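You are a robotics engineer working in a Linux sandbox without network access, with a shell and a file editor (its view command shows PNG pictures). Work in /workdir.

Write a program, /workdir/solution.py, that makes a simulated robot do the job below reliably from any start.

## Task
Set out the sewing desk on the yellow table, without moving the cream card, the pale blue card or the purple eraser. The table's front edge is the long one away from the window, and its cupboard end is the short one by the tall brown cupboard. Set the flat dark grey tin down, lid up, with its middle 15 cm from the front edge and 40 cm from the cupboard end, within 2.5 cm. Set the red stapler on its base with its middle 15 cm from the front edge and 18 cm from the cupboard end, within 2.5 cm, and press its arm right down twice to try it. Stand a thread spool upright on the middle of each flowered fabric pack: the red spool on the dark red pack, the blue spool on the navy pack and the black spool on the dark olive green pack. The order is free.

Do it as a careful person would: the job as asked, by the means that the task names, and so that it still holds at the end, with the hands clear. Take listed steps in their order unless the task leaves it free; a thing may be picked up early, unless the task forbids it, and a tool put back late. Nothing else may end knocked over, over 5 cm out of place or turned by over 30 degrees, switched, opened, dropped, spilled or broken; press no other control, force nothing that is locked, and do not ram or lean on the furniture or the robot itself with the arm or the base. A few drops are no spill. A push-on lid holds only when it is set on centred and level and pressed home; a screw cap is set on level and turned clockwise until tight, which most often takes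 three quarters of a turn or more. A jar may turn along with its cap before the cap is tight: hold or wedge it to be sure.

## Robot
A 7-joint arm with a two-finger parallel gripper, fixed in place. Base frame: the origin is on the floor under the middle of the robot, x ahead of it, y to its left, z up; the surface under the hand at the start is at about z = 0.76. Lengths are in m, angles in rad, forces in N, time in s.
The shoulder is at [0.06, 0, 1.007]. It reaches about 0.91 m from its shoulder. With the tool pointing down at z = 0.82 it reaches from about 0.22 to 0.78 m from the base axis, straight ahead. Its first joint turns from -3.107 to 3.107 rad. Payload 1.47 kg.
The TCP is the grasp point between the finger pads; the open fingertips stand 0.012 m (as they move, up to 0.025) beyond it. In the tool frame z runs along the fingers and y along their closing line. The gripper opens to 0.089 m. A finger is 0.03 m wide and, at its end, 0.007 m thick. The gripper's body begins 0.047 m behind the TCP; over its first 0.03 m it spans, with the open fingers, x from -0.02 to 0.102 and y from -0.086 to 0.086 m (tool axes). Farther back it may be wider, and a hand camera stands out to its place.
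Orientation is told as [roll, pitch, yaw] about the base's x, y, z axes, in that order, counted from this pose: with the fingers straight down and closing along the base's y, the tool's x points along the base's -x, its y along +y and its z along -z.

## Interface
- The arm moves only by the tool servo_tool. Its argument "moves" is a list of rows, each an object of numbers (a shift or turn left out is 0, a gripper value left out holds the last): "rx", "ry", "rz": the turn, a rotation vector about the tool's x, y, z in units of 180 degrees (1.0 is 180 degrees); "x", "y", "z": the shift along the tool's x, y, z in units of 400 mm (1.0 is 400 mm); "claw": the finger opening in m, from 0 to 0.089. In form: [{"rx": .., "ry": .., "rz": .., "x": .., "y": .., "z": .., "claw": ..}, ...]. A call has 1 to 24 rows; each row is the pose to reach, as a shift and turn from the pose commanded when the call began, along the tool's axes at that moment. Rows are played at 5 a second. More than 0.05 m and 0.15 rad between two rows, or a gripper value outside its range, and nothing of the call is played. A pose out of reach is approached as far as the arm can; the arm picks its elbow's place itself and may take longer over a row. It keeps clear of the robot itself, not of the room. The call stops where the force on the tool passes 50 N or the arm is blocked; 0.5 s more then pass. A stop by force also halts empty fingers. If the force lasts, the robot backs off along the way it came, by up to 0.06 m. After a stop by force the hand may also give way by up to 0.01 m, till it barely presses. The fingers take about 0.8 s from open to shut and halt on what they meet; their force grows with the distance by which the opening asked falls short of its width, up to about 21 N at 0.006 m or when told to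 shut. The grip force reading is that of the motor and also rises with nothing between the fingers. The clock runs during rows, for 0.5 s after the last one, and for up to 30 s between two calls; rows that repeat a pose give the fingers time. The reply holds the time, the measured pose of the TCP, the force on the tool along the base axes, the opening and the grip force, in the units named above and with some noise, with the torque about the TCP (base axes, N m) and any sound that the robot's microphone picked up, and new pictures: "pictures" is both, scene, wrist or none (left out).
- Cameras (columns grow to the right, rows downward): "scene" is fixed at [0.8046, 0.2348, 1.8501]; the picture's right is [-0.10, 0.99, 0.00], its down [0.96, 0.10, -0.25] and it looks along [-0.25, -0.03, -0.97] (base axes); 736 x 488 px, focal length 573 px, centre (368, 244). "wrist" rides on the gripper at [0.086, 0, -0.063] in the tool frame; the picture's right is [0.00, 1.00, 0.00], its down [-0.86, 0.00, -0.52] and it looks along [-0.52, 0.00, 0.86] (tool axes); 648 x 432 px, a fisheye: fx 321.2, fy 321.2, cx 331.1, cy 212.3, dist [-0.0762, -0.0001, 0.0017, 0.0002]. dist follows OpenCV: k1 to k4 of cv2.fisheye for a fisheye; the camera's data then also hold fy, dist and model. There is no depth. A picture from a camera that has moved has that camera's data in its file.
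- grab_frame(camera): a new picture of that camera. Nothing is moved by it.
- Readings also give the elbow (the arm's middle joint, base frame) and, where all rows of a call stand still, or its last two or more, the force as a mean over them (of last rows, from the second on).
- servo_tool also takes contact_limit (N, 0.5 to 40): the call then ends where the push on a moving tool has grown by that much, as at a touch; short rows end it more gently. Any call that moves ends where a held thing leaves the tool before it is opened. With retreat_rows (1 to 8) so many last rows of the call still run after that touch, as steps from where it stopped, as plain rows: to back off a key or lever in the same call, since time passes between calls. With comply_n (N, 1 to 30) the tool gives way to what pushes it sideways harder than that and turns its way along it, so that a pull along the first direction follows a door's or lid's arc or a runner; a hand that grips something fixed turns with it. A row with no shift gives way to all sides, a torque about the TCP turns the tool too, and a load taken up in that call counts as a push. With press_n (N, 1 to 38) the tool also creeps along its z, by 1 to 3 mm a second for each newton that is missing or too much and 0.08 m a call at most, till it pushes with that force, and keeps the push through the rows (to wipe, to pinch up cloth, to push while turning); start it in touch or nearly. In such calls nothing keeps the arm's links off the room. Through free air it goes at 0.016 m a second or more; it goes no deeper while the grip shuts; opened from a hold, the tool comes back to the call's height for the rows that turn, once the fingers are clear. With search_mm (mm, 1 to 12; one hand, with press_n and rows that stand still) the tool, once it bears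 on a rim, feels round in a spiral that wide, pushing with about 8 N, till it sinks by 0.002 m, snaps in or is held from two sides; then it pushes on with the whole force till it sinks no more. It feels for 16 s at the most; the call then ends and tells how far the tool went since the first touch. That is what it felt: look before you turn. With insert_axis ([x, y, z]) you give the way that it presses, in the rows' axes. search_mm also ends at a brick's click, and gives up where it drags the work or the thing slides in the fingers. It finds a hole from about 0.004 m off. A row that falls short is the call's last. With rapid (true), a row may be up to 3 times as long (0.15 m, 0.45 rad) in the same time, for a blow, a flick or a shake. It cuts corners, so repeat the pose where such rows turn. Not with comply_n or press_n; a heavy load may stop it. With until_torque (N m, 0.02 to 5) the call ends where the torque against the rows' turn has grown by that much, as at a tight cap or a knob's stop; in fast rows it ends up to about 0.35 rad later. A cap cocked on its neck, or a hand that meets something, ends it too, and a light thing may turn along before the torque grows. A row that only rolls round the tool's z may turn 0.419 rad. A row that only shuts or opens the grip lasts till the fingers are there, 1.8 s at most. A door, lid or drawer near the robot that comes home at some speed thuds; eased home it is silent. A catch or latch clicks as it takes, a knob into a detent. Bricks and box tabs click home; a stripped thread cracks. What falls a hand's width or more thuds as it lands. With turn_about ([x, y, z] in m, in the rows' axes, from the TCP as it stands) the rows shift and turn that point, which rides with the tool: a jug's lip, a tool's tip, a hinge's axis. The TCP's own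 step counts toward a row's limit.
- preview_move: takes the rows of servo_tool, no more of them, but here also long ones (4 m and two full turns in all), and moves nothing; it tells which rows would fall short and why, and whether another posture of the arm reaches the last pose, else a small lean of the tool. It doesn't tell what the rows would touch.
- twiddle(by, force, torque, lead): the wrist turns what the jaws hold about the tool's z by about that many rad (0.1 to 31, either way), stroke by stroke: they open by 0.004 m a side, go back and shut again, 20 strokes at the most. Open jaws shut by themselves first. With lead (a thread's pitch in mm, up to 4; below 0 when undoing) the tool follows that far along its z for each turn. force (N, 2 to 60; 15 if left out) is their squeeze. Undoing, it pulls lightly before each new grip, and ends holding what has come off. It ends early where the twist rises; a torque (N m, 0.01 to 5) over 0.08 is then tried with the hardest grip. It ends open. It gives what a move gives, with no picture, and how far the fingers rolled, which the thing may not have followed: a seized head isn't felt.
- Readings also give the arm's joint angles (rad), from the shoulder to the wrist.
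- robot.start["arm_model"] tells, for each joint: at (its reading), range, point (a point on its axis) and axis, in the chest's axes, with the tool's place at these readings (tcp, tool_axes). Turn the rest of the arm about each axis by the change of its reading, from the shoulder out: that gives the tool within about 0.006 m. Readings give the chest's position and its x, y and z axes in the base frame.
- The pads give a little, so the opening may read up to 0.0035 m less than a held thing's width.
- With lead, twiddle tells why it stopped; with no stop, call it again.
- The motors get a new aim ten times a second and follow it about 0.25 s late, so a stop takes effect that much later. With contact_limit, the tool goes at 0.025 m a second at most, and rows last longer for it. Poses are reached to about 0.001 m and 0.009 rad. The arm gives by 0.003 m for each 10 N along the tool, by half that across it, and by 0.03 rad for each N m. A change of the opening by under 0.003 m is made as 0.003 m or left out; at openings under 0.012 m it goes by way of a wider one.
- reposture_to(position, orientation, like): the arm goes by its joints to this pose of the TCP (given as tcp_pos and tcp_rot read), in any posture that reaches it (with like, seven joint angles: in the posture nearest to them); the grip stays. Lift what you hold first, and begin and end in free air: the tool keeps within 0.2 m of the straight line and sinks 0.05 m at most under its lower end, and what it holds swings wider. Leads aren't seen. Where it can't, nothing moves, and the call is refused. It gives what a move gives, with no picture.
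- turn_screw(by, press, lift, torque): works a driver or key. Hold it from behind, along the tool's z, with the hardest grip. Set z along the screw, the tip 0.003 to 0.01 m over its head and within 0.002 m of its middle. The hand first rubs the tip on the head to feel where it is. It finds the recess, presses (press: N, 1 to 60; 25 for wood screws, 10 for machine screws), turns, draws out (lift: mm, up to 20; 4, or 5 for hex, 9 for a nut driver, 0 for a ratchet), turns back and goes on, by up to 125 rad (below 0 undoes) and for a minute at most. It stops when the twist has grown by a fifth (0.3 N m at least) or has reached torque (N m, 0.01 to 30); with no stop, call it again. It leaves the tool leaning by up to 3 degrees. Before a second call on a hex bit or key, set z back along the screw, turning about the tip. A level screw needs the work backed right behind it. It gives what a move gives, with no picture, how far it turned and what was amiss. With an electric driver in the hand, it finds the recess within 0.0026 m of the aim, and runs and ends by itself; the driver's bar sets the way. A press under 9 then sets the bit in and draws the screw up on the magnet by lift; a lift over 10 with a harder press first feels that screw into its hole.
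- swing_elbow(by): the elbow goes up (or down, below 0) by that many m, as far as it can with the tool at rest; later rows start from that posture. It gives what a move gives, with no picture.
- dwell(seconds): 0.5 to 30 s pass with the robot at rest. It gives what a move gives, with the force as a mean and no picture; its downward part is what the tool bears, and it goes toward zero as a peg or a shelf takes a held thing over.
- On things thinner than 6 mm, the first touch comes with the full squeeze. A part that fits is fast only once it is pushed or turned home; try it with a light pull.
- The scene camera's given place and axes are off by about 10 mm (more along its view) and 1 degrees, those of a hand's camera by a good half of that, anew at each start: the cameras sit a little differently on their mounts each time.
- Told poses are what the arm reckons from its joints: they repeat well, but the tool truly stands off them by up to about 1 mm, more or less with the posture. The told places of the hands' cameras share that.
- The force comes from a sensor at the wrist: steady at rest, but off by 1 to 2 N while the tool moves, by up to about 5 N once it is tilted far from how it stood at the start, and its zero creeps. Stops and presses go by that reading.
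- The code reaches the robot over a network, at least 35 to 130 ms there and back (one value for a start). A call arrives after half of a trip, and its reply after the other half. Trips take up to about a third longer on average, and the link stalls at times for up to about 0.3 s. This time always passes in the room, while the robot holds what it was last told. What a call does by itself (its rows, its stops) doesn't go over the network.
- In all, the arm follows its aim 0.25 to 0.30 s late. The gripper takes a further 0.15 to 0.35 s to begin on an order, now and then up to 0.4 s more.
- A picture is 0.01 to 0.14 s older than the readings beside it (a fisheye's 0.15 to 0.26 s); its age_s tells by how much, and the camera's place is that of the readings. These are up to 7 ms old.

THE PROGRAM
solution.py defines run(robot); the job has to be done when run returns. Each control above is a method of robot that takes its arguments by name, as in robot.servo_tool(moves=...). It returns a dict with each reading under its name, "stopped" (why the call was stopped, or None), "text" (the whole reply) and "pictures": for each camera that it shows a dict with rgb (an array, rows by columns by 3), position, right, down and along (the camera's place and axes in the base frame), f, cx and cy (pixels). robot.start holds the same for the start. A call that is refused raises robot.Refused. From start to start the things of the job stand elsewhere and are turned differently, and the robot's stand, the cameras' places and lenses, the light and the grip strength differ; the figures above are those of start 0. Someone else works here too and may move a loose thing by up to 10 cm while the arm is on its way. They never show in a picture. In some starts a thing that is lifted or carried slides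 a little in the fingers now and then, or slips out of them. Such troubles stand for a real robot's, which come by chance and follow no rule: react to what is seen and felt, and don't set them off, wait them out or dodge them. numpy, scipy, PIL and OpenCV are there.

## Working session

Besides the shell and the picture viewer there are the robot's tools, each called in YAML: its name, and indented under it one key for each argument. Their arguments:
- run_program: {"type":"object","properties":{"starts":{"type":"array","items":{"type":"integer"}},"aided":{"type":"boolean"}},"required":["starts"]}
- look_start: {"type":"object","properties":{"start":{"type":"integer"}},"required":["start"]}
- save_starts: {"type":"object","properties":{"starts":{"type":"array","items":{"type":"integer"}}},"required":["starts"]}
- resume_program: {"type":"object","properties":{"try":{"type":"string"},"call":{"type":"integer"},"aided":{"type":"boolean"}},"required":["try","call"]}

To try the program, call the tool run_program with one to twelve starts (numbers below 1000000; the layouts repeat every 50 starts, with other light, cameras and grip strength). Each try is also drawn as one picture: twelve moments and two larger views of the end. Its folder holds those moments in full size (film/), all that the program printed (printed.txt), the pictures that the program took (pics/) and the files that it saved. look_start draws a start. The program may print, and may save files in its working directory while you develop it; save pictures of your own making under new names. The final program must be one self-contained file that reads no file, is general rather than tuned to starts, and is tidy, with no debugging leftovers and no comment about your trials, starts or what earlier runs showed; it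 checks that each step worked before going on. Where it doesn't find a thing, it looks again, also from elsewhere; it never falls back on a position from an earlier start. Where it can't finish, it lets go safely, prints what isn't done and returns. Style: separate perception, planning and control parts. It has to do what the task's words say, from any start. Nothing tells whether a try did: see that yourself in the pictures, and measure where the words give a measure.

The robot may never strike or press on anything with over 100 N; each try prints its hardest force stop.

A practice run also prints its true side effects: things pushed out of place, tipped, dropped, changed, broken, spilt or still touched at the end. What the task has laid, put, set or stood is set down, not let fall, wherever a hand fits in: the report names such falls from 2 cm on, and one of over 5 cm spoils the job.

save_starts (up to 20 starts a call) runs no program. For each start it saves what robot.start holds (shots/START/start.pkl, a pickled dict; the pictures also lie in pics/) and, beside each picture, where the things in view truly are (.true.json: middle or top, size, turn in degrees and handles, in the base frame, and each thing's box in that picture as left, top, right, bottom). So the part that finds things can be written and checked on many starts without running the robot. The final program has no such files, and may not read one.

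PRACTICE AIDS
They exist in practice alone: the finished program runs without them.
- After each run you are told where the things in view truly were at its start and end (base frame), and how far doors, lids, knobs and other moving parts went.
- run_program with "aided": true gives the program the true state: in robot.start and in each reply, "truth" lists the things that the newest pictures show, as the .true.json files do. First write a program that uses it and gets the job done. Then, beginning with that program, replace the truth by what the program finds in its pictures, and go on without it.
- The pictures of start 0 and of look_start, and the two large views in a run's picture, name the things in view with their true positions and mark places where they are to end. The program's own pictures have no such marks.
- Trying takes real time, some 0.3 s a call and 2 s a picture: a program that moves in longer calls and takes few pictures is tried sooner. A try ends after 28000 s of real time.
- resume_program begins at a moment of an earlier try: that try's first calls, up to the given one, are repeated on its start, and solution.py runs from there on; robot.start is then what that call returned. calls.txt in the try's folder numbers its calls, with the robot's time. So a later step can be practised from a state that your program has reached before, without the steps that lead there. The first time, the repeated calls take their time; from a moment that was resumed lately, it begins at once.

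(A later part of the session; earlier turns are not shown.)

```bash
cd /workdir; wc -l parts/*.py dev/*.py; cat runs/012_start1/events.txt | cut -c1-220 | head -80
```

```text
   142 parts/a_head.py
   268 parts/b_view.py
   441 parts/c_things.py
   229 parts/d_plan.py
   150 parts/e_control.py
   214 parts/f_job.py
    48 dev/base.py
    25 dev/exp1.py
    62 dev/exp2.py
    19 dev/exp3.py
    66 dev/exp4.py
    13 dev/exp5.py
    24 dev/lib.py
    16 dev/mont.py
    10 dev/showlog.py
    15 dev/t_arm.py
    53 dev/t_cal.py
    45 dev/t_cal2.py
    17 dev/t_cal3.py
    16 dev/t_col.py
    34 dev/t_col2.py
    16 dev/t_false.py
    21 dev/t_find.py
    19 dev/t_fuse.py
    19 dev/t_hull.py
    16 dev/t_packs.py
    25 dev/t_plan.py
    28 dev/t_stap.py
    10 dev/t_table.py
    28 dev/t_tin.py
    57 dev/trace.py
    14 dev/truth.py
  2160 total
[31] LOOK pic 9 tinn:287,813,0 star:137,595,0 erar:196,221,0 redk:485,304,-1 olik:525,456,-3 navk:372,371,4 blal:472,732,2 blul:327,586,0 redl:306,246,0
[31] TRANSFER red spool cost 2.7 tilt 1.0 twist -1.1 -0.2 goal off 0
[44]   sight red spool pic 9 moved 1.4 q 0.93
[48]   sight red spool pic 10 moved 1.0 q 0.92
[50]   closed 0.0274
[75]   set_down -1.7 push 2.31
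[80]   sight red spool pic 11 moved 0.5 q 0.87
[80] TRANSFER stapler cost 0.6 tilt 0.0 twist 1.3 0.2 goal off 13
[91]   sight stapler pic 12 moved 3.1 q 0.84
[95]   sight stapler pic 13 moved 0.5 q 0.82
[97]   closed 0.0353
[125]   set_down 0.8 push 2.2
[130]   sight stapler pic 14 moved 2.0 q 0.84
[144]    call 76 stop: stopped in row 19: the force on the tool changed by as much as was asked; the commanded po z=0.8307
[146]   press from 0.8509 reached 0.020199999999999996
[150]    call 78 stop: stopped in row 17: the force on the tool changed by as much as was asked; the commanded po z=0.8301
[151]   press from 0.8509 reached 0.02080000000000004
[153] TRANSFER tin cost 0.7 tilt 0.45 twist 1.4 0.4 goal off 0
[190] LOOK pic 24 tinn:286,813,0 star:147,169,0 erar:195,222,0 olik:525,456,-4 redk:484,304,-1 navk:371,371,6 blal:473,733,-1 redl:486,305,11 blul:326,586,1
[190] TRANSFER tin cost 0.7 tilt 0.45 twist 1.5 0.4 goal off 0
[231] LOOK pic 33 tinn:287,813,0 star:147,170,0 erar:195,222,0 olik:525,456,-4 redk:484,305,0 navk:371,371,6 blal:473,733,-1 redl:486,305,12 blul:327,586,0
[231] TRANSFER tin cost 0.7 tilt 0.45 twist 1.5 0.4 goal off 0
[271] LOOK pic 42 tinn:286,813,0 star:148,170,0 erar:195,222,0 olik:526,456,-4 redk:485,304,-2 navk:372,372,5 blal:473,732,-1 redl:486,305,12 blul:327,586,0
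[271] TRANSFER tin cost 0.7 tilt 0.45 twist 1.5 0.4 goal off 0
[310] LOOK pic 51 tinn:286,813,0 star:147,170,0 erar:195,222,0 olik:526,456,-4 redk:484,305,0 navk:371,372,6 blal:473,732,-1 redl:486,305,12 blul:327,586,-1
[310] TRANSFER tin cost 0.7 tilt 0.45 twist 1.5 0.4 goal off 0
[350] LOOK pic 60 tinn:286,813,0 star:147,170,0 erar:195,222,0 olik:525,456,-2 redk:484,305,1 navk:371,371,7 blal:473,732,0 redl:485,305,13 blul:327,586,0
[350] TRANSFER black spool cost 1.3 tilt 0.7 twist 0.3 0.4 goal off 0
[388] LOOK pic 69 tinn:286,813,0 star:147,169,0 erar:195,222,0 olik:525,456,-2 redk:484,305,1 navk:371,371,5 blal:473,732,0 redl:486,305,12 blul:327,586,0
[388] TRANSFER black spool cost 1.3 tilt 0.7 twist 0.3 0.4 goal off 0
[426] LOOK pic 78 tinn:286,813,0 star:148,169,0 erar:195,222,0 olik:525,456,-2 redk:485,305,-1 navk:371,371,5 blal:473,732,0 redl:486,305,11 blul:327,586,0
[426] TRANSFER black spool cost 1.3 tilt 0.7 twist 0.3 0.4 goal off 0
[461] LOOK pic 87 tinn:286,813,0 star:147,169,0 erar:195,222,0 olik:525,456,-3 redk:484,305,-1 navk:371,371,5 blal:473,732,0 redl:485,305,13 blul:327,586,0
[461] TRANSFER black spool cost 1.2 tilt 0.7 twist 0.3 0.4 goal off 0
[497] LOOK pic 96 tinn:286,813,0 star:147,169,0 erar:195,222,0 olik:525,456,-1 redk:484,305,0 navk:371,371,6 blal:473,732,0 redl:486,305,12 blul:327,586,-1
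[497] TRANSFER black spool cost 1.3 tilt 0.7 twist 0.3 0.4 goal off 0
[532] LOOK pic 105 tinn:285,813,0 star:148,169,0 erar:195,222,0 olik:525,456,-4 redk:485,305,-2 navk:372,372,6 redl:486,305,10 blal:472,733,1 blul:327,586,0
[532] TRANSFER blue spool cost 0.0 tilt 0.0 twist -0.1 -0.1 goal off 0
[566] LOOK pic 114 tinn:286,813,0 star:148,169,0 erar:195,222,0 olik:525,456,-3 redk:484,305,-1 navk:372,371,5 blal:473,732,0 redl:486,305,12 blul:327,586,-1
[566] TRANSFER blue spool cost 0.0 tilt 0.0 twist -0.1 -0.1 goal off 0
real 2210s
```

```bash
cd /workdir; cat parts/a_head.py parts/e_control.py
```

```text
"""Sets out the sewing desk: the tin, the stapler (tried twice) and three spools on their fabric packs.

Parts: geometry, perception (pictures -> things), planning (things -> poses and paths),
control (poses -> robot calls) and the job that ties them together. Base frame, metres, radians.
"""
import itertools
from collections import Counter
from contextlib import suppress
from dataclasses import dataclass
from functools import cached_property

import cv2
import numpy as np
from scipy import ndimage
from scipy.optimize import least_squares
from scipy.spatial.transform import Rotation

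TABLE_Z = 0.76
SHOULDER = np.array([0.06, 0.0, 1.007])
UP = np.array([0.0, 0.0, 1.0])


# ======================================================================================
# Geometry
# ======================================================================================

FINGERS_DOWN = np.diag([-1.0, 1.0, -1.0])


def wrap(angle):
    return (angle + np.pi) % (2 * np.pi) - np.pi


def unit(vector):
    return vector / (np.linalg.norm(vector, axis=-1, keepdims=True) + 1e-12)


def direction(angle):
    return np.array([np.cos(angle), np.sin(angle), 0.0])


def bearing(vector):
    return float(np.arctan2(vector[1], vector[0]))


def at_height(point, z):
    return np.array([point[0], point[1], z])


def gap(a, b):
    """Distance between two points as seen from above."""
    return float(np.hypot(a[0] - b[0], a[1] - b[1]))


def turn(rotation_vector):
    return cv2.Rodrigues(np.asarray(rotation_vector, float))[0]


@dataclass(frozen=True)
class Pose:
    """A tool pose. The hand camera is on the side of `heading`; a positive `tilt` points the
    fingers that way and raises the camera; `lean` tips the tool along its closing line."""
    point: np.ndarray
    heading: float
    tilt: float = 0.0
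    lean: float = 0.0

    @staticmethod
    def read(reading):
        roll, pitch, yaw = reading["tcp_rot"]
        return Pose(np.array(reading["tcp_pos"], float), wrap(yaw + np.pi), pitch, roll)

    @property
    def angles(self):
        return [float(self.lean), float(self.tilt), float(wrap(self.heading - np.pi))]

    @cached_property
    def axes(self):
        return Rotation.from_euler("xyz", self.angles).as_matrix() @ FINGERS_DOWN

    @property
    def twist(self):
        """Heading counted from straight outwards; the last joint cannot pass through +-pi."""
        return wrap(self.heading - bearing(self.point))

    def to_base(self, points):
        return self.point + np.asarray(points, float) @ self.axes.T

    def at(self, point):
        return Pose(np.asarray(point, float), self.heading, self.tilt, self.lean)

    def raised(self, height):
        return self.at(self.point + height * UP)

    def toward(self, other, share):
        point = self.point + share * (other.point - self.point)
        span = self.twist - other.twist - wrap(bearing(other.point) - bearing(self.point))
        return Pose(point, self.heading - share * span,
                    self.tilt + share * (other.tilt - self.tilt),
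                    self.lean + share * (other.lean - self.lean))


@dataclass(frozen=True)
class Table:
    """The table's frame: u runs in from the front edge, v along it from the cupboard end."""
    corner: np.ndarray
    angle: float

    @cached_property
    def axes(self):
        return np.array([direction(self.angle), direction(self.angle + np.pi / 2), UP])

    def to_base(self, uvh):
        return self.corner + np.asarray(uvh, float) @ self.axes

    def from_base(self, points):
        return (np.asarray(points, float) - self.corner) @ self.axes.T

    def grid(self, u_range, v_range, step, height=0.0):
        u, v = np.meshgrid(np.arange(*u_range, step), np.arange(*v_range, step), indexing="ij")
        return self.to_base(np.stack([u, v, np.full_like(u, height)], -1))



def block(x, y, z):
    """The corners of a box that spans the given ranges."""
    return np.array(list(itertools.product(x, y, z)), float)


def fingertip_reach(opening):
    """How far the fingertips stand beyond the TCP."""
    return float(np.interp(opening, [0.0, 0.03, 0.06, 0.07, 0.089], [0.0245, 0.0248, 0.021, 0.018, 0.012]))


def finger_parts(opening):
    """Convex parts of both fingers in the tool frame."""
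    tip, pad = fingertip_reach(opening), opening / 2
    finger = np.vstack([block((-0.015, 0.015), (pad, pad + 0.007), [tip]),
                        block((-0.015, 0.015), (pad, pad + 0.018), [tip - 0.042])])
    knuckle = np.vstack([block((-0.016, 0.016), (pad, pad + 0.018), [tip - 0.04]),
                         block((-0.02, 0.02), (pad - 0.004, pad + 0.04), (tip - 0.056, -0.06))])
    return [part * [1, side, 1] for part in (finger, knuckle) for side in (1, -1)]


# ======================================================================================
# Control
# ======================================================================================

class Surprise(Exception):
    """Something is not as it was believed to be, so the table has to be looked over again."""


class Arm:
    """Turns poses into rows, and keeps track of the pose and the opening that were last commanded."""

    def __init__(self, robot):
        self.robot = robot
        self.reading = robot.start
        self.aim = self.pose
        self.claw = OPEN
        self.holding = False

    @property
    def pose(self):
        return Pose.read(self.reading)

    @property
    def width(self):
        return self.reading["gripper_width"]

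    @property
    def push(self):
        """The upward force on the tool."""
        mean = self.reading.get("mean force")
        return float((self.reading["ft_force"] if mean is None else mean)[2])

    def row(self, pose):
        shift = (pose.point - self.aim.point) @ self.aim.axes / 0.4
        spin = Rotation.from_matrix(self.aim.axes.T @ pose.axes).as_rotvec() / np.pi
        return dict(zip(("x", "y", "z", "rx", "ry", "rz", "claw"), map(float, (*shift, *spin, self.claw))))

    def play(self, poses, **options):
        """Plays the poses as rows; returns why the robot stopped, or None."""
        for first in range(0, len(poses), 24):
            batch = poses[first:first + 24]
            self.reading = self.robot.servo_tool(moves=[self.row(pose) for pose in batch], **options)
            stopped = self.reading["stopped"]
            if not stopped and np.linalg.norm(self.pose.point - batch[-1].point) > 0.015:
                stopped = "the arm fell short"
            self.aim = self.pose if stopped else batch[-1]
            if self.holding and self.width < 0.015:
                stopped = "the held thing left the tool"
            if stopped and "left the tool" in stopped:
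                self.holding = False
                raise Surprise("it slipped out of the fingers")
            if stopped:
                return stopped
        return None

    def follow(self, waypoints, pace=1.0, settle=1):
        """Moves through the waypoints, easing in and out; `pace` scales the speed."""
        stops = [self.aim, *waypoints]
        lengths = [max(np.linalg.norm(b.point - a.point) / 0.045,
                       np.hypot(a.toward(b, 1.0).heading - a.heading,
                                abs(b.tilt - a.tilt) + abs(b.lean - a.lean)) / 0.135) / pace + 1e-6
                   for a, b in zip(stops, stops[1:])]
        marks = np.concatenate([[0.0], np.cumsum(lengths)])
        count = int(np.ceil(marks[-1] + 1.3))
        speeds = np.minimum(np.minimum(np.arange(1, count + 1), np.arange(count, 0, -1)) / 1.7, 1.0)
        poses = []
        for mark in np.cumsum(speeds) * marks[-1] / speeds.sum():
            leg = min(np.searchsorted(marks, mark), len(lengths)) - 1
            poses.append(stops[leg].toward(stops[leg + 1], min((mark - marks[leg]) / lengths[leg], 1.0)))
        return self.play(poses + [stops[-1]] * settle)

    def go(self, waypoints, pace=1.0):
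        """Moves through free air, and comes to rest right on the last pose."""
        goal, stopped = waypoints[-1], self.follow(waypoints, pace, settle=3)
        for _ in range(2):
            off = np.linalg.norm(self.pose.point - goal.point) + 0.1 * np.abs(self.pose.axes - goal.axes).max()
            if stopped or off < 0.0022:
                break
            self.aim = self.pose
            stopped = self.follow([goal], pace, settle=3)
        if stopped:
            raise Surprise(f"the arm did not get through: {stopped}")

    def reposture(self, pose):
        """Goes to the pose by the joints, into the posture with the elbow up and the wrist unwound."""
        like = [bearing(pose.point), -0.4, 0.0, 2.0, 0.0, 1.0, -pose.twist]
        self.reading = self.robot.reposture_to(position=pose.point.tolist(), orientation=pose.angles,
                                               like=[float(angle) for angle in like])
        self.aim = self.pose if self.reading["stopped"] else pose

    def feel(self, pose, force, step=0.02):
        """Moves slowly to the pose; stops, and returns why, where it meets something."""
        count = int(np.linalg.norm(pose.point - self.aim.point) / step) + 1
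        return self.play([self.aim.toward(pose, (k + 1) / count) for k in range(count)], contact_limit=force)

    def lower_till(self, push, lowest, step=0.001):
        """Steps down till the upward force has come to `push` and stays; False if it never does."""
        while self.aim.point[2] > lowest:
            self.play([self.aim.raised(-step)] * 3)
            if self.push > push:
                self.rest()
                if self.push > push - 0.25:
                    return True
        return False

    def rest(self):
        self.play([self.aim] * 4)

    def grip(self, claw):
        self.claw, self.holding = claw, False
        self.rest()

    def close_on(self, width):
        self.grip(0.0)
        self.holding = self.width > 0.015
        if abs(self.width - width) > 0.005:
            raise Surprise("the fingers did not close on it as they should")

    def set_down(self, place, grip, give):
        """Lowers the held thing till it is borne, which may be up to `give` below the place.
        Returns how far above the place that was."""
        free = self.push
        if self.feel(place.raised(0.009), 2.0):
            self.go([self.aim.raised(0.003)], pace=0.3)
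        if not self.lower_till(free + 0.7 + 0.7 * grip.weight, place.point[2] - give):
            raise Surprise("nothing bears it there")
        return self.pose.point[2] - place.point[2]

    def press(self, above, depth, force):
        """Presses down from the pose till the force is met and comes up again; returns the depth reached."""
        stopped = self.feel(above.raised(-depth), force, step=0.0018)
        reached = above.point[2] - self.pose.point[2]
        self.go([above], pace=0.3)
        return reached if stopped else None

    def withdraw(self):
        """Sets down whatever is held, lets go and rises."""
        if self.holding:
            with suppress(Surprise):
                self.rest()
                self.feel(self.aim.at(at_height(self.aim.point, TABLE_Z + 0.02)), 2.0, step=0.002)
        self.grip(min(max(self.claw, self.width + 0.025), OPEN) if self.holding else self.claw)
        self.follow([self.aim.at(at_height(self.aim.point, max(self.aim.point[2], TABLE_Z + 0.14)))], pace=0.4)

    def view(self, camera, mount_error):
        view = View(self.robot.grab_frame(camera=camera)["pictures"][camera], mount_error)
        view.hide_robot(self.pose, self.width, np.array(self.reading["elbow"]))
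        return view
```

```bash
cd /workdir; cat parts/d_plan.py
```

```text
# ======================================================================================
# Planning
# ======================================================================================

TABLE_GOALS = {"stapler": (0.15, 0.18, 0.0), "tin": (0.15, 0.40, 0.0)}
PACK_GOALS = {"red spool": "red pack", "black spool": "olive pack", "blue spool": "navy pack"}
ORDER = ("red spool", "stapler", "tin", "black spool", "blue spool")
LEEWAY = 0.021          # how far from its goal a thing may be set to keep off another
PACK_TOP = 0.013
HOVER = 0.05
OPEN = 0.089

# Places of the hand camera in the table's frame, with the hand's heading in that frame and its tilt.
LOOKOUTS = [((0.13, 0.15, 0.40), -0.3, 0.45), ((0.36, 0.33, 0.46), 0.0, 0.54), ((0.56, 0.35, 0.45), -0.1, 0.7),
            ((0.48, 0.56, 0.40), 0.3, 0.56), ((0.36, 0.80, 0.40), 0.7, 0.6), ((0.14, 0.66, 0.38), 1.9, 0.2),
            ((0.18, 0.42, 0.38), -1.2, 0.1)]
CLOSER_LOOKOUTS = [((0.20, 0.28, 0.34), 0.3, 0.5), ((0.36, 0.46, 0.32), -0.6, 0.4), ((0.50, 0.62, 0.32), 0.2, 0.6),
                   ((0.30, 0.62, 0.32), 1.0, 0.4), ((0.16, 0.84, 0.34), 1.0, 0.5)]


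@dataclass(frozen=True)
class Grip:
    """The TCP's height over the foot, the opening to come with, the width held, the weight, the tilts to choose from."""
    height: float
    opening: float
    width: float
    weight: float
    tilts: tuple

    def drop(self, tilt):
        """How far the lowest corner of the fingers is below the TCP."""
        return fingertip_reach(self.width) * np.cos(tilt) + 0.015 * abs(np.sin(tilt))

    def pose(self, foot, heading, tilt):
        return Pose(foot + max(self.height, self.drop(tilt) + 0.004) * UP, heading, tilt)


SPOOL_GRIP = Grip(0.038, 0.054, 0.027, 0.1, (-0.25, 0.0, 0.2, 0.4, 0.55, 0.7, 0.85, 1.0))
GRIPS = {"tin": Grip(0.022, OPEN, 0.0705, 1.3, (0.0, 0.15, 0.3, 0.45)),
         "stapler": Grip(0.042, 0.064, 0.035, 2.4, (0.0, 0.2, 0.4)),
         **dict.fromkeys(PACK_GOALS, SPOOL_GRIP)}


@dataclass(frozen=True)
class Transfer:
    """Where the hand takes a thing, where it lets go, what the thing then is, and what speaks against it."""
    pick: Pose
    place: Pose
    result: Thing
    cost: float


def lookout_pose(table, lookout):
    place, heading, tilt = lookout
    pose = Pose(np.zeros(3), table.angle + heading, tilt)
    return pose.at(table.to_base(place) - pose.to_base([0.086, 0.0, -0.063]))


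def hand_balls(opening):
    """Balls (x, y, z, radius) in the tool frame that stand for the fingers, the camera and the wrist."""
    tip, pad = fingertip_reach(opening), opening / 2
    side = [(x, pad + 0.0035, tip - 0.0036, 0.0036) for x in (-0.0115, 0.0, 0.0115)]
    side += [(x, pad + out, tip - up, radius) for x in (-0.009, 0.009)
             for out, up, radius in ((0.004, 0.016, 0.006), (0.007, 0.03, 0.008))]
    side += [(0.0, pad + 0.012, tip - 0.052, 0.018), (0.0, pad + 0.018, -0.062, 0.025),
             (0.0, 0.022, -0.097, 0.045), (0.0, 0.015, -0.14, 0.047), (0.082, 0.008, -0.068, 0.025)]
    middle = [(0.045, 0.0, -0.085, 0.03), (0.08, 0.0, -0.1, 0.028)] + [(0.0, 0.0, z, 0.05) for z in (-0.18, -0.22, -0.26)]
    return np.vstack([side, np.array(side) * [1, -1, 1, 1], middle])


def footprint(shape, spacing=0.014):
    """Points all over a shape's underside."""
    length, width, _ = shape.extent
    return block(*(np.linspace(-half, half, int(2 * half / spacing) + 2) for half in (length, width)), [0.0])


def load_balls(thing, pick):
    """The underside of a held thing in the tool frame, as low as it may hang after sliding a little."""
    points = (thing.to_base(footprint(thing.shape)) - 0.008 * UP - pick.point) @ pick.axes
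    return np.column_stack([points, np.zeros(len(points))])


def forearm(tcps, pointing):
    """Points from the wrist toward the raised elbow, and the distance from the shoulder to the wrist."""
    back = tcps - 0.247 * pointing - SHOULDER
    wrist = back - 0.076 * unit(back - np.outer(back @ pointing, pointing))
    stretch = np.linalg.norm(wrist, axis=1, keepdims=True)
    out = wrist / stretch
    run = np.minimum((stretch ** 2 - 0.0346) / (2 * stretch), 0.297)
    elbow = run * out + np.sqrt(0.298 ** 2 - run ** 2) * unit(UP - out[:, 2:] * out)
    return SHOULDER + np.stack([wrist + share * (elbow - wrist) for share in (0.0, 0.2, 0.4, 0.6)], 1), stretch[:, 0]


def shortfall(have, want):
    """0 with as much room as wanted, 1 with none, and growing steadily beyond."""
    lack = np.maximum(1 - have / want, 0)
    return np.where(lack < 1, lack ** 2, 2 * lack - 1)


def risks(scene, pose, lifts, balls, but=(), room=1.0):
    """What speaks against the pose, raised by each of the lifts; about 10 means a touch or no reach."""
    tcps = pose.point + np.outer(lifts, UP)
    arm, stretch = forearm(tcps, pose.axes[:, 2])
    points = np.concatenate([tcps[:, None] + balls[:, :3] @ pose.axes.T, arm], axis=1)
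    radii = np.append(balls[:, 3], [0.06] * arm.shape[1])
    over_table = points[..., 2] - TABLE_Z - radii
    return (10 * shortfall((scene.distance(points, but) - radii).min(1), 0.014 * room)
            + 3 * shortfall((scene.clutter.distance(points) - radii * np.where(radii > 0.02, 1.3, 1)).min(1), 0.02 * room)
            + 10 * shortfall(over_table[:, radii > 0.02].min(1), 0.02)
            + 10 * shortfall(0.64 - stretch, 0.035)
            + 10 * shortfall(np.hypot(*tcps[:, :2].T) - 0.21, 0.04))


def pose_cost(scene, pose, opening, but):
    """The risk of coming down to a pose, and how awkward it is for the wrist."""
    risk = risks(scene, pose, [0.0, 0.025, HOVER, 0.09], hand_balls(opening), but).max()
    return risk + 0.1 * pose.twist ** 2 + 10 * shortfall(2.7 - abs(pose.twist), 0.6) + pose.tilt ** 2


def all_round(first=0.0, count=24):
    return first + np.arange(count) * 2 * np.pi / count


def free_places(scene, shape, middle, yaws, radius, step):
    """For each yaw, the spot near `middle` at which the shape best keeps off other things, with its cost."""
    shifts = block(*[np.arange(-radius, radius + 1e-6, step)] * 2, [0.0])
    shifts = shifts[np.linalg.norm(shifts, axis=1) <= radius + 1e-6]
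    for yaw in yaws:
        points = shifts[:, None] + Thing(shape, middle, yaw).to_base(footprint(shape, 0.009))
        costs = (0.6 * (np.linalg.norm(shifts, axis=1) / radius) ** 2
                 + 3 * shortfall(scene.distance(points, [shape.name]).min(1), 0.008) ** 0.5
                 + 1.0 * shortfall(scene.distance(points, [shape.name]).min(1), 0.025)
                 + 1.5 * shortfall(scene.clutter.distance(points).min(1), 0.016)
                 + 10 * shortfall(scene.table.from_base(points)[..., :2].min((1, 2)), 0.03))
        yield Thing(shape, middle + shifts[costs.argmin()], yaw), costs.min()


def goal_of(scene, name):
    """Where the middle of a thing's foot belongs."""
    if name in TABLE_GOALS:
        return scene.table.to_base(TABLE_GOALS[name])
    return scene.things[PACK_GOALS[name]].place + PACK_TOP * UP


def plan_transfer(scene, name):
    """The best way to take an upright thing to its goal. It keeps its tilt, and so stays upright."""
    thing, grip, goal = scene.things[name], GRIPS[name], goal_of(scene, name)
    but = [name] + [other for other, pack in scene.things.items()
                    if "pack" in other and pack.distance(thing.place) < -0.003]
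    if name in TABLE_GOALS:
        beside = [yaw for other in scene.things.values() if gap(other.place, goal) < 0.1 for yaw in all_round(other.yaw, 4)]
        yaws = [*all_round(scene.table.angle), *beside]
        headings, spots = all_round(thing.yaw, 2), list(free_places(scene, thing.shape, goal, yaws, LEEWAY, 0.0015))
    else:
        headings, spots = all_round(), [(Thing(thing.shape, goal, yaw), 0.0) for yaw in all_round()]
    options = []
    for tilt in grip.tilts:
        picks = [grip.pose(thing.place, heading, tilt) for heading in headings]
        places = [grip.pose(spot.place, spot.yaw, tilt) for spot, _ in spots]
        pick_costs = [pose_cost(scene, pick, grip.opening, but) for pick in picks]
        place_costs = [pose_cost(scene, place, grip.opening, [name, PACK_GOALS.get(name)]) + cost
                       for place, (_, cost) in zip(places, spots)]
        for (pick, first), (place, second) in itertools.product(zip(picks, pick_costs), zip(places, place_costs)):
            options.append((first + second + 0.05 * abs(place.twist - pick.twist), pick, place))
    cost, pick, place = min(options, key=lambda option: option[0])
    result = Thing(thing.shape, place.point - (pick.point - thing.place), thing.yaw + place.heading - pick.heading)
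    return Transfer(pick, place, result, cost)


def plan_stand_up(scene, name):
    """The best way to take a lying spool, tip it by a quarter turn and stand it on bare cloth."""
    spool, upright = scene.things[name], SHAPES[name][0]
    middle = spool.place + SPOOL_RADIUS * UP
    but = [name] + [other for other, pack in scene.things.items() if "pack" in other and pack.distance(spool.place) < 0]
    spots = [next(free_places(scene, upright, at_height(near, TABLE_Z), [0.0], 0.06, 0.01))
             for near in spool.place + 0.09 * np.array([np.zeros(3), *map(direction, all_round(0.0, 6))])]
    options = []
    for tilt, heading in itertools.product((-0.4, -0.55), all_round(spool.yaw, 2)):
        pick = Pose(spool.place + (SPOOL_GRIP.drop(tilt) + 0.002) * UP + 0.012 * direction(heading), heading, tilt)
        in_hand, first = (middle - pick.point) @ pick.axes, pose_cost(scene, pick, SPOOL_GRIP.opening, but)
        for (spot, cost), turned in itertools.product(spots, all_round(0.0, 16)):
            place = Pose(np.zeros(3), turned, tilt + np.pi / 2)
            place = place.at(spot.place + SPOOL_HEIGHT / 2 * UP - place.to_base(in_hand))
            cost += pose_cost(scene, place, SPOOL_GRIP.opening, [name]) + 3 * gap(spot.place, spool.place)
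            options.append(Transfer(pick, place, spot, first + cost + 0.05 * abs(place.twist - pick.twist)))
    return min(options, key=lambda option: option.cost)


def plan_press(scene, name, spot):
    """The best pose to press down on a spot of a thing with shut fingers."""
    poses = [Pose(spot + fingertip_reach(0.0) * UP, heading) for heading in all_round(scene.things[name].yaw, 4)]
    return min(poses, key=lambda pose: pose_cost(scene, pose, 0.0, [name]))


def plan_route(scene, start, end, balls, lifts, lift_costs, but=(), room=1.0):
    """Poses from above `start` to above `end`: the line or bend, and the lifts along it, of least cost."""
    line = (end.point - start.point) * [1, 1, 0]
    across = np.cross(UP, unit(line))
    bends = [(0.5, 0.0)] + [(at, side * by) for at in (0.25, 0.5, 0.75) for by in (0.04, 0.09, 0.15) for side in (1, -1)]
    swing = abs(start.toward(end, 1.0).heading - start.heading) + abs(end.tilt - start.tilt)
    best = np.inf, None
    for at, by in bends if np.linalg.norm(line) > 0.06 else bends[:1]:
        length = np.hypot(at * np.linalg.norm(line), by) + np.hypot((1 - at) * np.linalg.norm(line), by)
        shares = np.linspace(0, 1, int(max(length / 0.016, swing / 0.15)) + 2)
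        poses = [start.toward(end, share) for share in shares]
        poses = [pose.at(pose.point + aside * across) for pose, aside in zip(poses, np.interp(shares, [0, at, 1], [0, by, 0]))]
        costs = np.array([risks(scene, pose, lifts, balls, but, room) + lift_costs for pose in poses])
        chosen = ndimage.maximum_filter1d(costs.argmin(1), 3)
        costs = costs[np.arange(len(poses)), chosen]
        total = costs.max() + (costs.mean() + 2) * length / 0.3
        if total < best[0]:
            best = total, [pose.raised(lifts[k]) for pose, k in zip(poses, chosen)]
    return best[1]


def plan_carry(scene, thing, pick, place):
    """Keeps a held thing low, so that it would not fall far."""
    lifts = np.append(np.arange(0.022, 0.08, 0.005), np.arange(0.09, 0.2, 0.02))
    balls = np.vstack([hand_balls(GRIPS[thing.shape.name].width), load_balls(thing, pick)])
    return plan_route(scene, pick, place, balls, lifts, (lifts / 0.04) ** 2 + 1.5 * (lifts > 0.045), [thing.shape.name])


def plan_travel(scene, start, end, opening):
    """Takes the empty hand well over everything."""
    lifts = np.arange(0.0, 0.34, 0.03)
    start, end = (pose.at(at_height(pose.point, max(pose.point[2], TABLE_Z + 0.15))) for pose in (start, end))
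    return plan_route(scene, start, end, hand_balls(opening), lifts, 3 * lifts, room=2.5)
```

```bash
cd /workdir; cat parts/f_job.py dev/trace.py dev/build.sh
```

```text
# ======================================================================================
# The job
# ======================================================================================

PRESSES = 2
PRESS_SPOT = (0.041, 0.0, 0.057)    # on the stapler's arm, near its head
ATTEMPTS = 5
SURVEY_Z = TABLE_Z + 0.37


class Job:
    """Looks the table over, does the steps that are open, and looks again till none is left."""

    def __init__(self, robot):
        self.robot, self.arm = robot, Arm(robot)
        self.mount_errors = {"wrist": np.zeros(6), "scene": np.zeros(6)}
        self.scene = None
        self.placed, self.presses, self.lid_in_doubt = set(), 0, False
        self.attempts = Counter()
        self.mishaps = []

    # ---- looking ----

    def view(self, camera="wrist"):
        return self.arm.view(camera, self.mount_errors[camera])

    def views_from(self, table, lookouts):
        views = []
        for number, lookout in enumerate(lookouts):
            pose = lookout_pose(table, lookout)
            if self.scene and (number == 0 or lookouts is CLOSER_LOOKOUTS):
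                self.arm.claw = OPEN
                self.arm.follow(plan_travel(self.scene, self.arm.aim, pose, OPEN))
            self.arm.follow([pose], settle=4)
            views.append(self.view())
            if number in (0, 4):
                views.append(self.view("scene"))
        return views

    def sight_table(self):
        """The table's rough place, from the fixed camera or else from a look round with the hand."""
        views = [View(self.robot.start["pictures"]["scene"])]
        for azimuth in (0.0, -0.8, 0.8, -1.5, 1.5):
            table = find_table(views)
            if table:
                return table
            self.arm.reposture(Pose(at_height(0.38 * direction(azimuth), SURVEY_Z + 0.05), azimuth, 0.4))
            self.arm.rest()
            views.append(self.view())
        raise Surprise("the table's edges do not show")

    def first_views(self):
        """Measures the cameras' mounting and the table; returns the table and the views taken."""
        self.arm.go([self.arm.aim.at(at_height(self.arm.aim.point, SURVEY_Z))])
        table = self.sight_table()
        first = lookout_pose(table, LOOKOUTS[0])
        self.arm.reposture(first.at(at_height(first.point, SURVEY_Z)))
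        views = self.views_from(table, LOOKOUTS)
        close = [view for view in views if view.fisheye]
        self.mount_errors = calibrate(views, find_table(close) or table)
        table = refine_table(find_table(close) or table, close)
        if not table:
            raise Surprise("the table's edges do not show clearly")
        return table, views

    def look_over(self):
        if self.scene:
            table, believed = self.scene.table, self.scene.things
            views = self.views_from(table, LOOKOUTS)
        else:
            (table, views), believed = self.first_views(), {}
        for more in (CLOSER_LOOKOUTS, None):
            things = find_things(Plan(table, views), believed, self.mishaps)
            self.scene = Scene(table, things, Clutter(table, views, list(things.values())))
            if len(things) == len(SHAPES) or not more:
                return
            views += self.views_from(table, more)

    def sight(self, name, least_seen=0.5):
        """Fits a thing to a new picture from the hand; returns how far it is from where it was believed to be."""
        believed = self.scene.things[name]
        thing, score = fit(believed, [self.view()], least_seen=least_seen)
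        if score < FOUND:
            raise Surprise(f"the {name} is not where it was")
        self.scene.things[name] = thing
        return np.linalg.norm(thing.points - believed.points, axis=1).max()

    # ---- handling ----

    def travel(self, pose, opening):
        self.arm.claw = opening
        self.arm.go([*plan_travel(self.scene, self.arm.aim, pose, opening), pose.raised(0.04), pose])

    def take(self, name, pick):
        """Grips the thing where close pictures show it; returns the pose at which that was."""
        believed, grip = self.scene.things[name], GRIPS[name]
        self.travel(pick.raised(HOVER), grip.opening)
        if self.sight(name) > 0.015:
            raise Surprise(f"the {name} has been moved")
        thing = self.scene.things[name]
        pick = Pose(pick.point + thing.place - believed.place, pick.heading + thing.yaw - believed.yaw, pick.tilt)
        self.arm.go([pick.raised(HOVER - 0.005)])
        if self.arm.feel(pick, 5.0):
            raise Surprise(f"the fingers met something beside the {name}")
        if self.sight(name, least_seen=0.2) > 0.008:
            raise Surprise(f"the {name} has been moved")
        self.scene.things[name] = thing
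        self.arm.close_on(grip.width)
        return pick

    def carry(self, thing, pick, place):
        route = plan_carry(self.scene, thing, pick, place)
        self.arm.go(route[:1], pace=0.3)
        self.arm.go(route[1:], pace=0.4)

    def transfer(self, name, plan):
        grip = GRIPS[name]
        pick = self.take(name, plan.pick)
        thing = self.scene.things[name]
        doubt, self.lid_in_doubt = self.lid_in_doubt, self.lid_in_doubt or name == "tin"
        self.carry(thing, pick, plan.place)
        on_pack = plan.result.place[2] > TABLE_Z + 0.005
        slid = self.arm.set_down(plan.place, grip, 0.025 if on_pack else 0.008)
        self.lid_in_doubt = doubt or (name == "tin" and slid > 0.005)
        self.scene.things[name] = plan.result
        self.arm.grip(grip.opening)
        self.arm.go([plan.place.raised(0.085)], pace=0.4)
        if not thing.shape.lying:
            self.placed.add(name)
        self.sight(name)

    def touch(self, name, spot, force, depth):
        """Finds a spot on top of a thing with the shut fingers and presses on it; returns how far it gave."""
        pose = plan_press(self.scene, name, self.scene.things[name].to_base(spot))
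        self.travel(pose.raised(0.03), 0.0)
        free = self.arm.push
        if self.arm.feel(pose.raised(0.004), 2.0) is None:
            self.arm.lower_till(free + 0.8, pose.point[2] - 0.006, step=0.0015)
        return pose.at(self.arm.pose.point)

    def try_stapler(self):
        top = self.touch("stapler", PRESS_SPOT, 0, 0)
        above = top.raised(0.008)
        self.arm.go([above], pace=0.3)
        while self.presses < PRESSES:
            reached = self.arm.press(above, 0.036, 14.0)
            if reached is None or reached < 0.008 + 0.008:
                raise Surprise("the stapler's arm did not go right down")
            self.presses += 1
        self.arm.go([top.raised(0.06)])

    def shut_lid(self):
        top = self.touch("tin", (0.0, 0.0, 0.035), 0, 0)
        self.arm.go([top.raised(0.004)], pace=0.3)
        self.arm.press(top.raised(0.004), 0.03, 6.0)
        self.lid_in_doubt = False
        self.arm.go([top.raised(0.06)])

    # ---- choosing ----

    def is_known(self, name):
        return name in self.scene.things and PACK_GOALS.get(name, name) in self.scene.things

    def is_in_place(self, name):
        if name not in self.placed or not self.is_known(name) or self.scene.things[name].shape.lying:
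            return False
        return gap(self.scene.things[name].place, goal_of(self.scene, name)) < (0.0235 if name in TABLE_GOALS else 0.014)

    def undone(self):
        steps = [f"placing the {name}" for name in ORDER if not (self.scene and self.is_in_place(name))]
        return steps + ["trying the stapler"] * (self.presses < PRESSES) + ["shutting the tin"] * self.lid_in_doubt

    def next_step(self):
        """Does the first open step that has room, or else the one with the most. False if none can be done."""
        for name, wanted, step in (("stapler", self.presses < PRESSES, self.try_stapler),
                                   ("tin", self.lid_in_doubt, self.shut_lid)):
            if wanted and self.is_in_place(name) and self.attempts[step.__name__] < ATTEMPTS:
                self.attempts[step.__name__] += 1
                step()
                return True
        plans = {}
        for name in ORDER:
            if self.is_known(name) and not self.is_in_place(name) and self.attempts[name] < ATTEMPTS:
                plans[name] = (plan_stand_up if self.scene.things[name].shape.lying else plan_transfer)(self.scene, name)
                if plans[name].cost < 7:
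                    break
        if not plans:
            return False
        name = min(plans, key=lambda name: plans[name].cost)
        self.attempts[name] += 1
        self.transfer(name, plans[name])
        return True

    def work(self):
        for _ in range(12):
            try:
                self.look_over()
                if not self.next_step():
                    return
                while self.next_step():
                    pass
            except (Surprise, self.robot.Refused) as surprise:
                print(f"Looking again: {surprise}")
                self.mishaps.append(self.arm.pose.point)
                self.arm.withdraw()


def run(robot):
    job = Job(robot)
    job.work()
    undone = job.undone()
    print("Not done: " + ", ".join(undone) if undone else "The sewing desk is set out.")


# ---- dev tracing ----
import pickle as _pk, time as _tm, traceback as _tb
_LOG=[]; _EV=[]
def _ev(job,*a): _EV.append(f"[{job.arm.reading['t']:.0f}] "+' '.join(str(x) for x in a))
def _wrapm(cls,name,after):
    f=getattr(cls,name)
    def g(self,*a,**k):
        try: r=f(self,*a,**k)
        except Exception as e:
            if cls is Job: _ev(self,name,'raised',repr(e))
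            raise
        after(self,r,*a,**k); return r
    setattr(cls,name,g)
_J=[]
class _Spy:
    def __init__(s,r): s.r=r; s.start=r.start; s.Refused=r.Refused; s.last=r.start; s.calls=[]
    def __getattr__(s,n):
        f=getattr(s.r,n)
        def g(**k):
            r=f(**k)
            if n=='grab_frame':
                c=k['camera']; _LOG.append(dict(tag=f"{s.last['t']:.0f}",cam=c,pic=r['pictures'][c],reading={k:v for k,v in s.last.items() if k not in('pictures','truth')},truth=r.get('truth')))
            else:
                s.last=r; s.calls.append((n,{a:b for a,b in k.items() if a!='moves'},len(k.get('moves',[])),{a:b for a,b in r.items() if a not in('pictures','truth')}))
                if r['stopped']: _EV.append(f"[{r['t']:.0f}]    call {len(s.calls)+len(_LOG)} stop: {r['stopped'][:90]} z={r['tcp_pos'][2]}")
            return r
        return g
def _st(job): return {n:(int(t.shape.lying),t.place,t.yaw) for n,t in job.scene.things.items()}
def _after_look(job,r):
    _LOG[-1]['things']=_st(job); _LOG[-1]['table']=(job.scene.table.corner,job.scene.table.angle); _LOG[-1]['err']=job.mount_errors
    _ev(job,'LOOK pic',len(_LOG),' '.join(f"{n[:3]}{n[-1]}{'L'*t.shape.lying}:{','.join(str(round(x*1000)) for x in job.scene.table.from_base(t.place))}" for n,t in job.scene.things.items()))
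_wrapm(Job,'look_over',_after_look)
_fit=fit; _lastfit=[None]
def fit(*a,**k):
    r=_fit(*a,**k); _lastfit[0]=r[1]; return r
_wrapm(Job,'sight',lambda j,r,n,**k:_ev(j,'  sight',n,'pic',len(_LOG)-1,f'moved {r*1000:.1f} q {_lastfit[0]:.2f}'))
_tr=Job.transfer
def _transfer(j,n,p):
    _ev(j,'TRANSFER',n,f'cost {p.cost:.1f} tilt {p.pick.tilt} twist {p.pick.twist:.1f} {p.place.twist:.1f} goal off {gap(p.result.place,goal_of(j.scene,n))*1000:.0f}'); return _tr(j,n,p)
Job.transfer=_transfer
_wrapm(Arm,'set_down',lambda a,r,*x:_ev(_J[0],f'  set_down {r*1000:.1f} push {a.push}'))
_wrapm(Arm,'press',lambda a,r,*x:_ev(_J[0],f'  press from {x[0].point[2]:.4f} reached {r}'))
_wrapm(Arm,'close_on',lambda a,r,*x:_ev(_J[0],f'  closed {a.width}'))
_init=Job.__init__
def _i(j,r): _init(j,r); _J[:]=[j]
Job.__init__=_i
_run=run
def run(robot):
    spy=_Spy(robot); t0=_tm.time()
    try: (_dev if '_dev' in globals() else _run)(spy)
    except BaseException:
        _EV.append(_tb.format_exc()); raise
    finally:
        for l in _LOG: l['pic']=dict(l['pic'],rgb=cv2.imencode('.png',l['pic']['rgb'])[1])
        _pk.dump(dict(log=_LOG,calls=spy.calls),open('trace.pkl','wb')); open('events.txt','w').write('\n'.join(_EV)+f'\nreal {_tm.time()-t0:.0f}s\n')
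#!/bin/bash
# build.sh [extra dev files]  -> solution.py
cd /workdir; cat parts/*.py "$@" > solution.py; python3 -c "import ast;ast.parse(open('solution.py').read())" && wc -l solution.py
```

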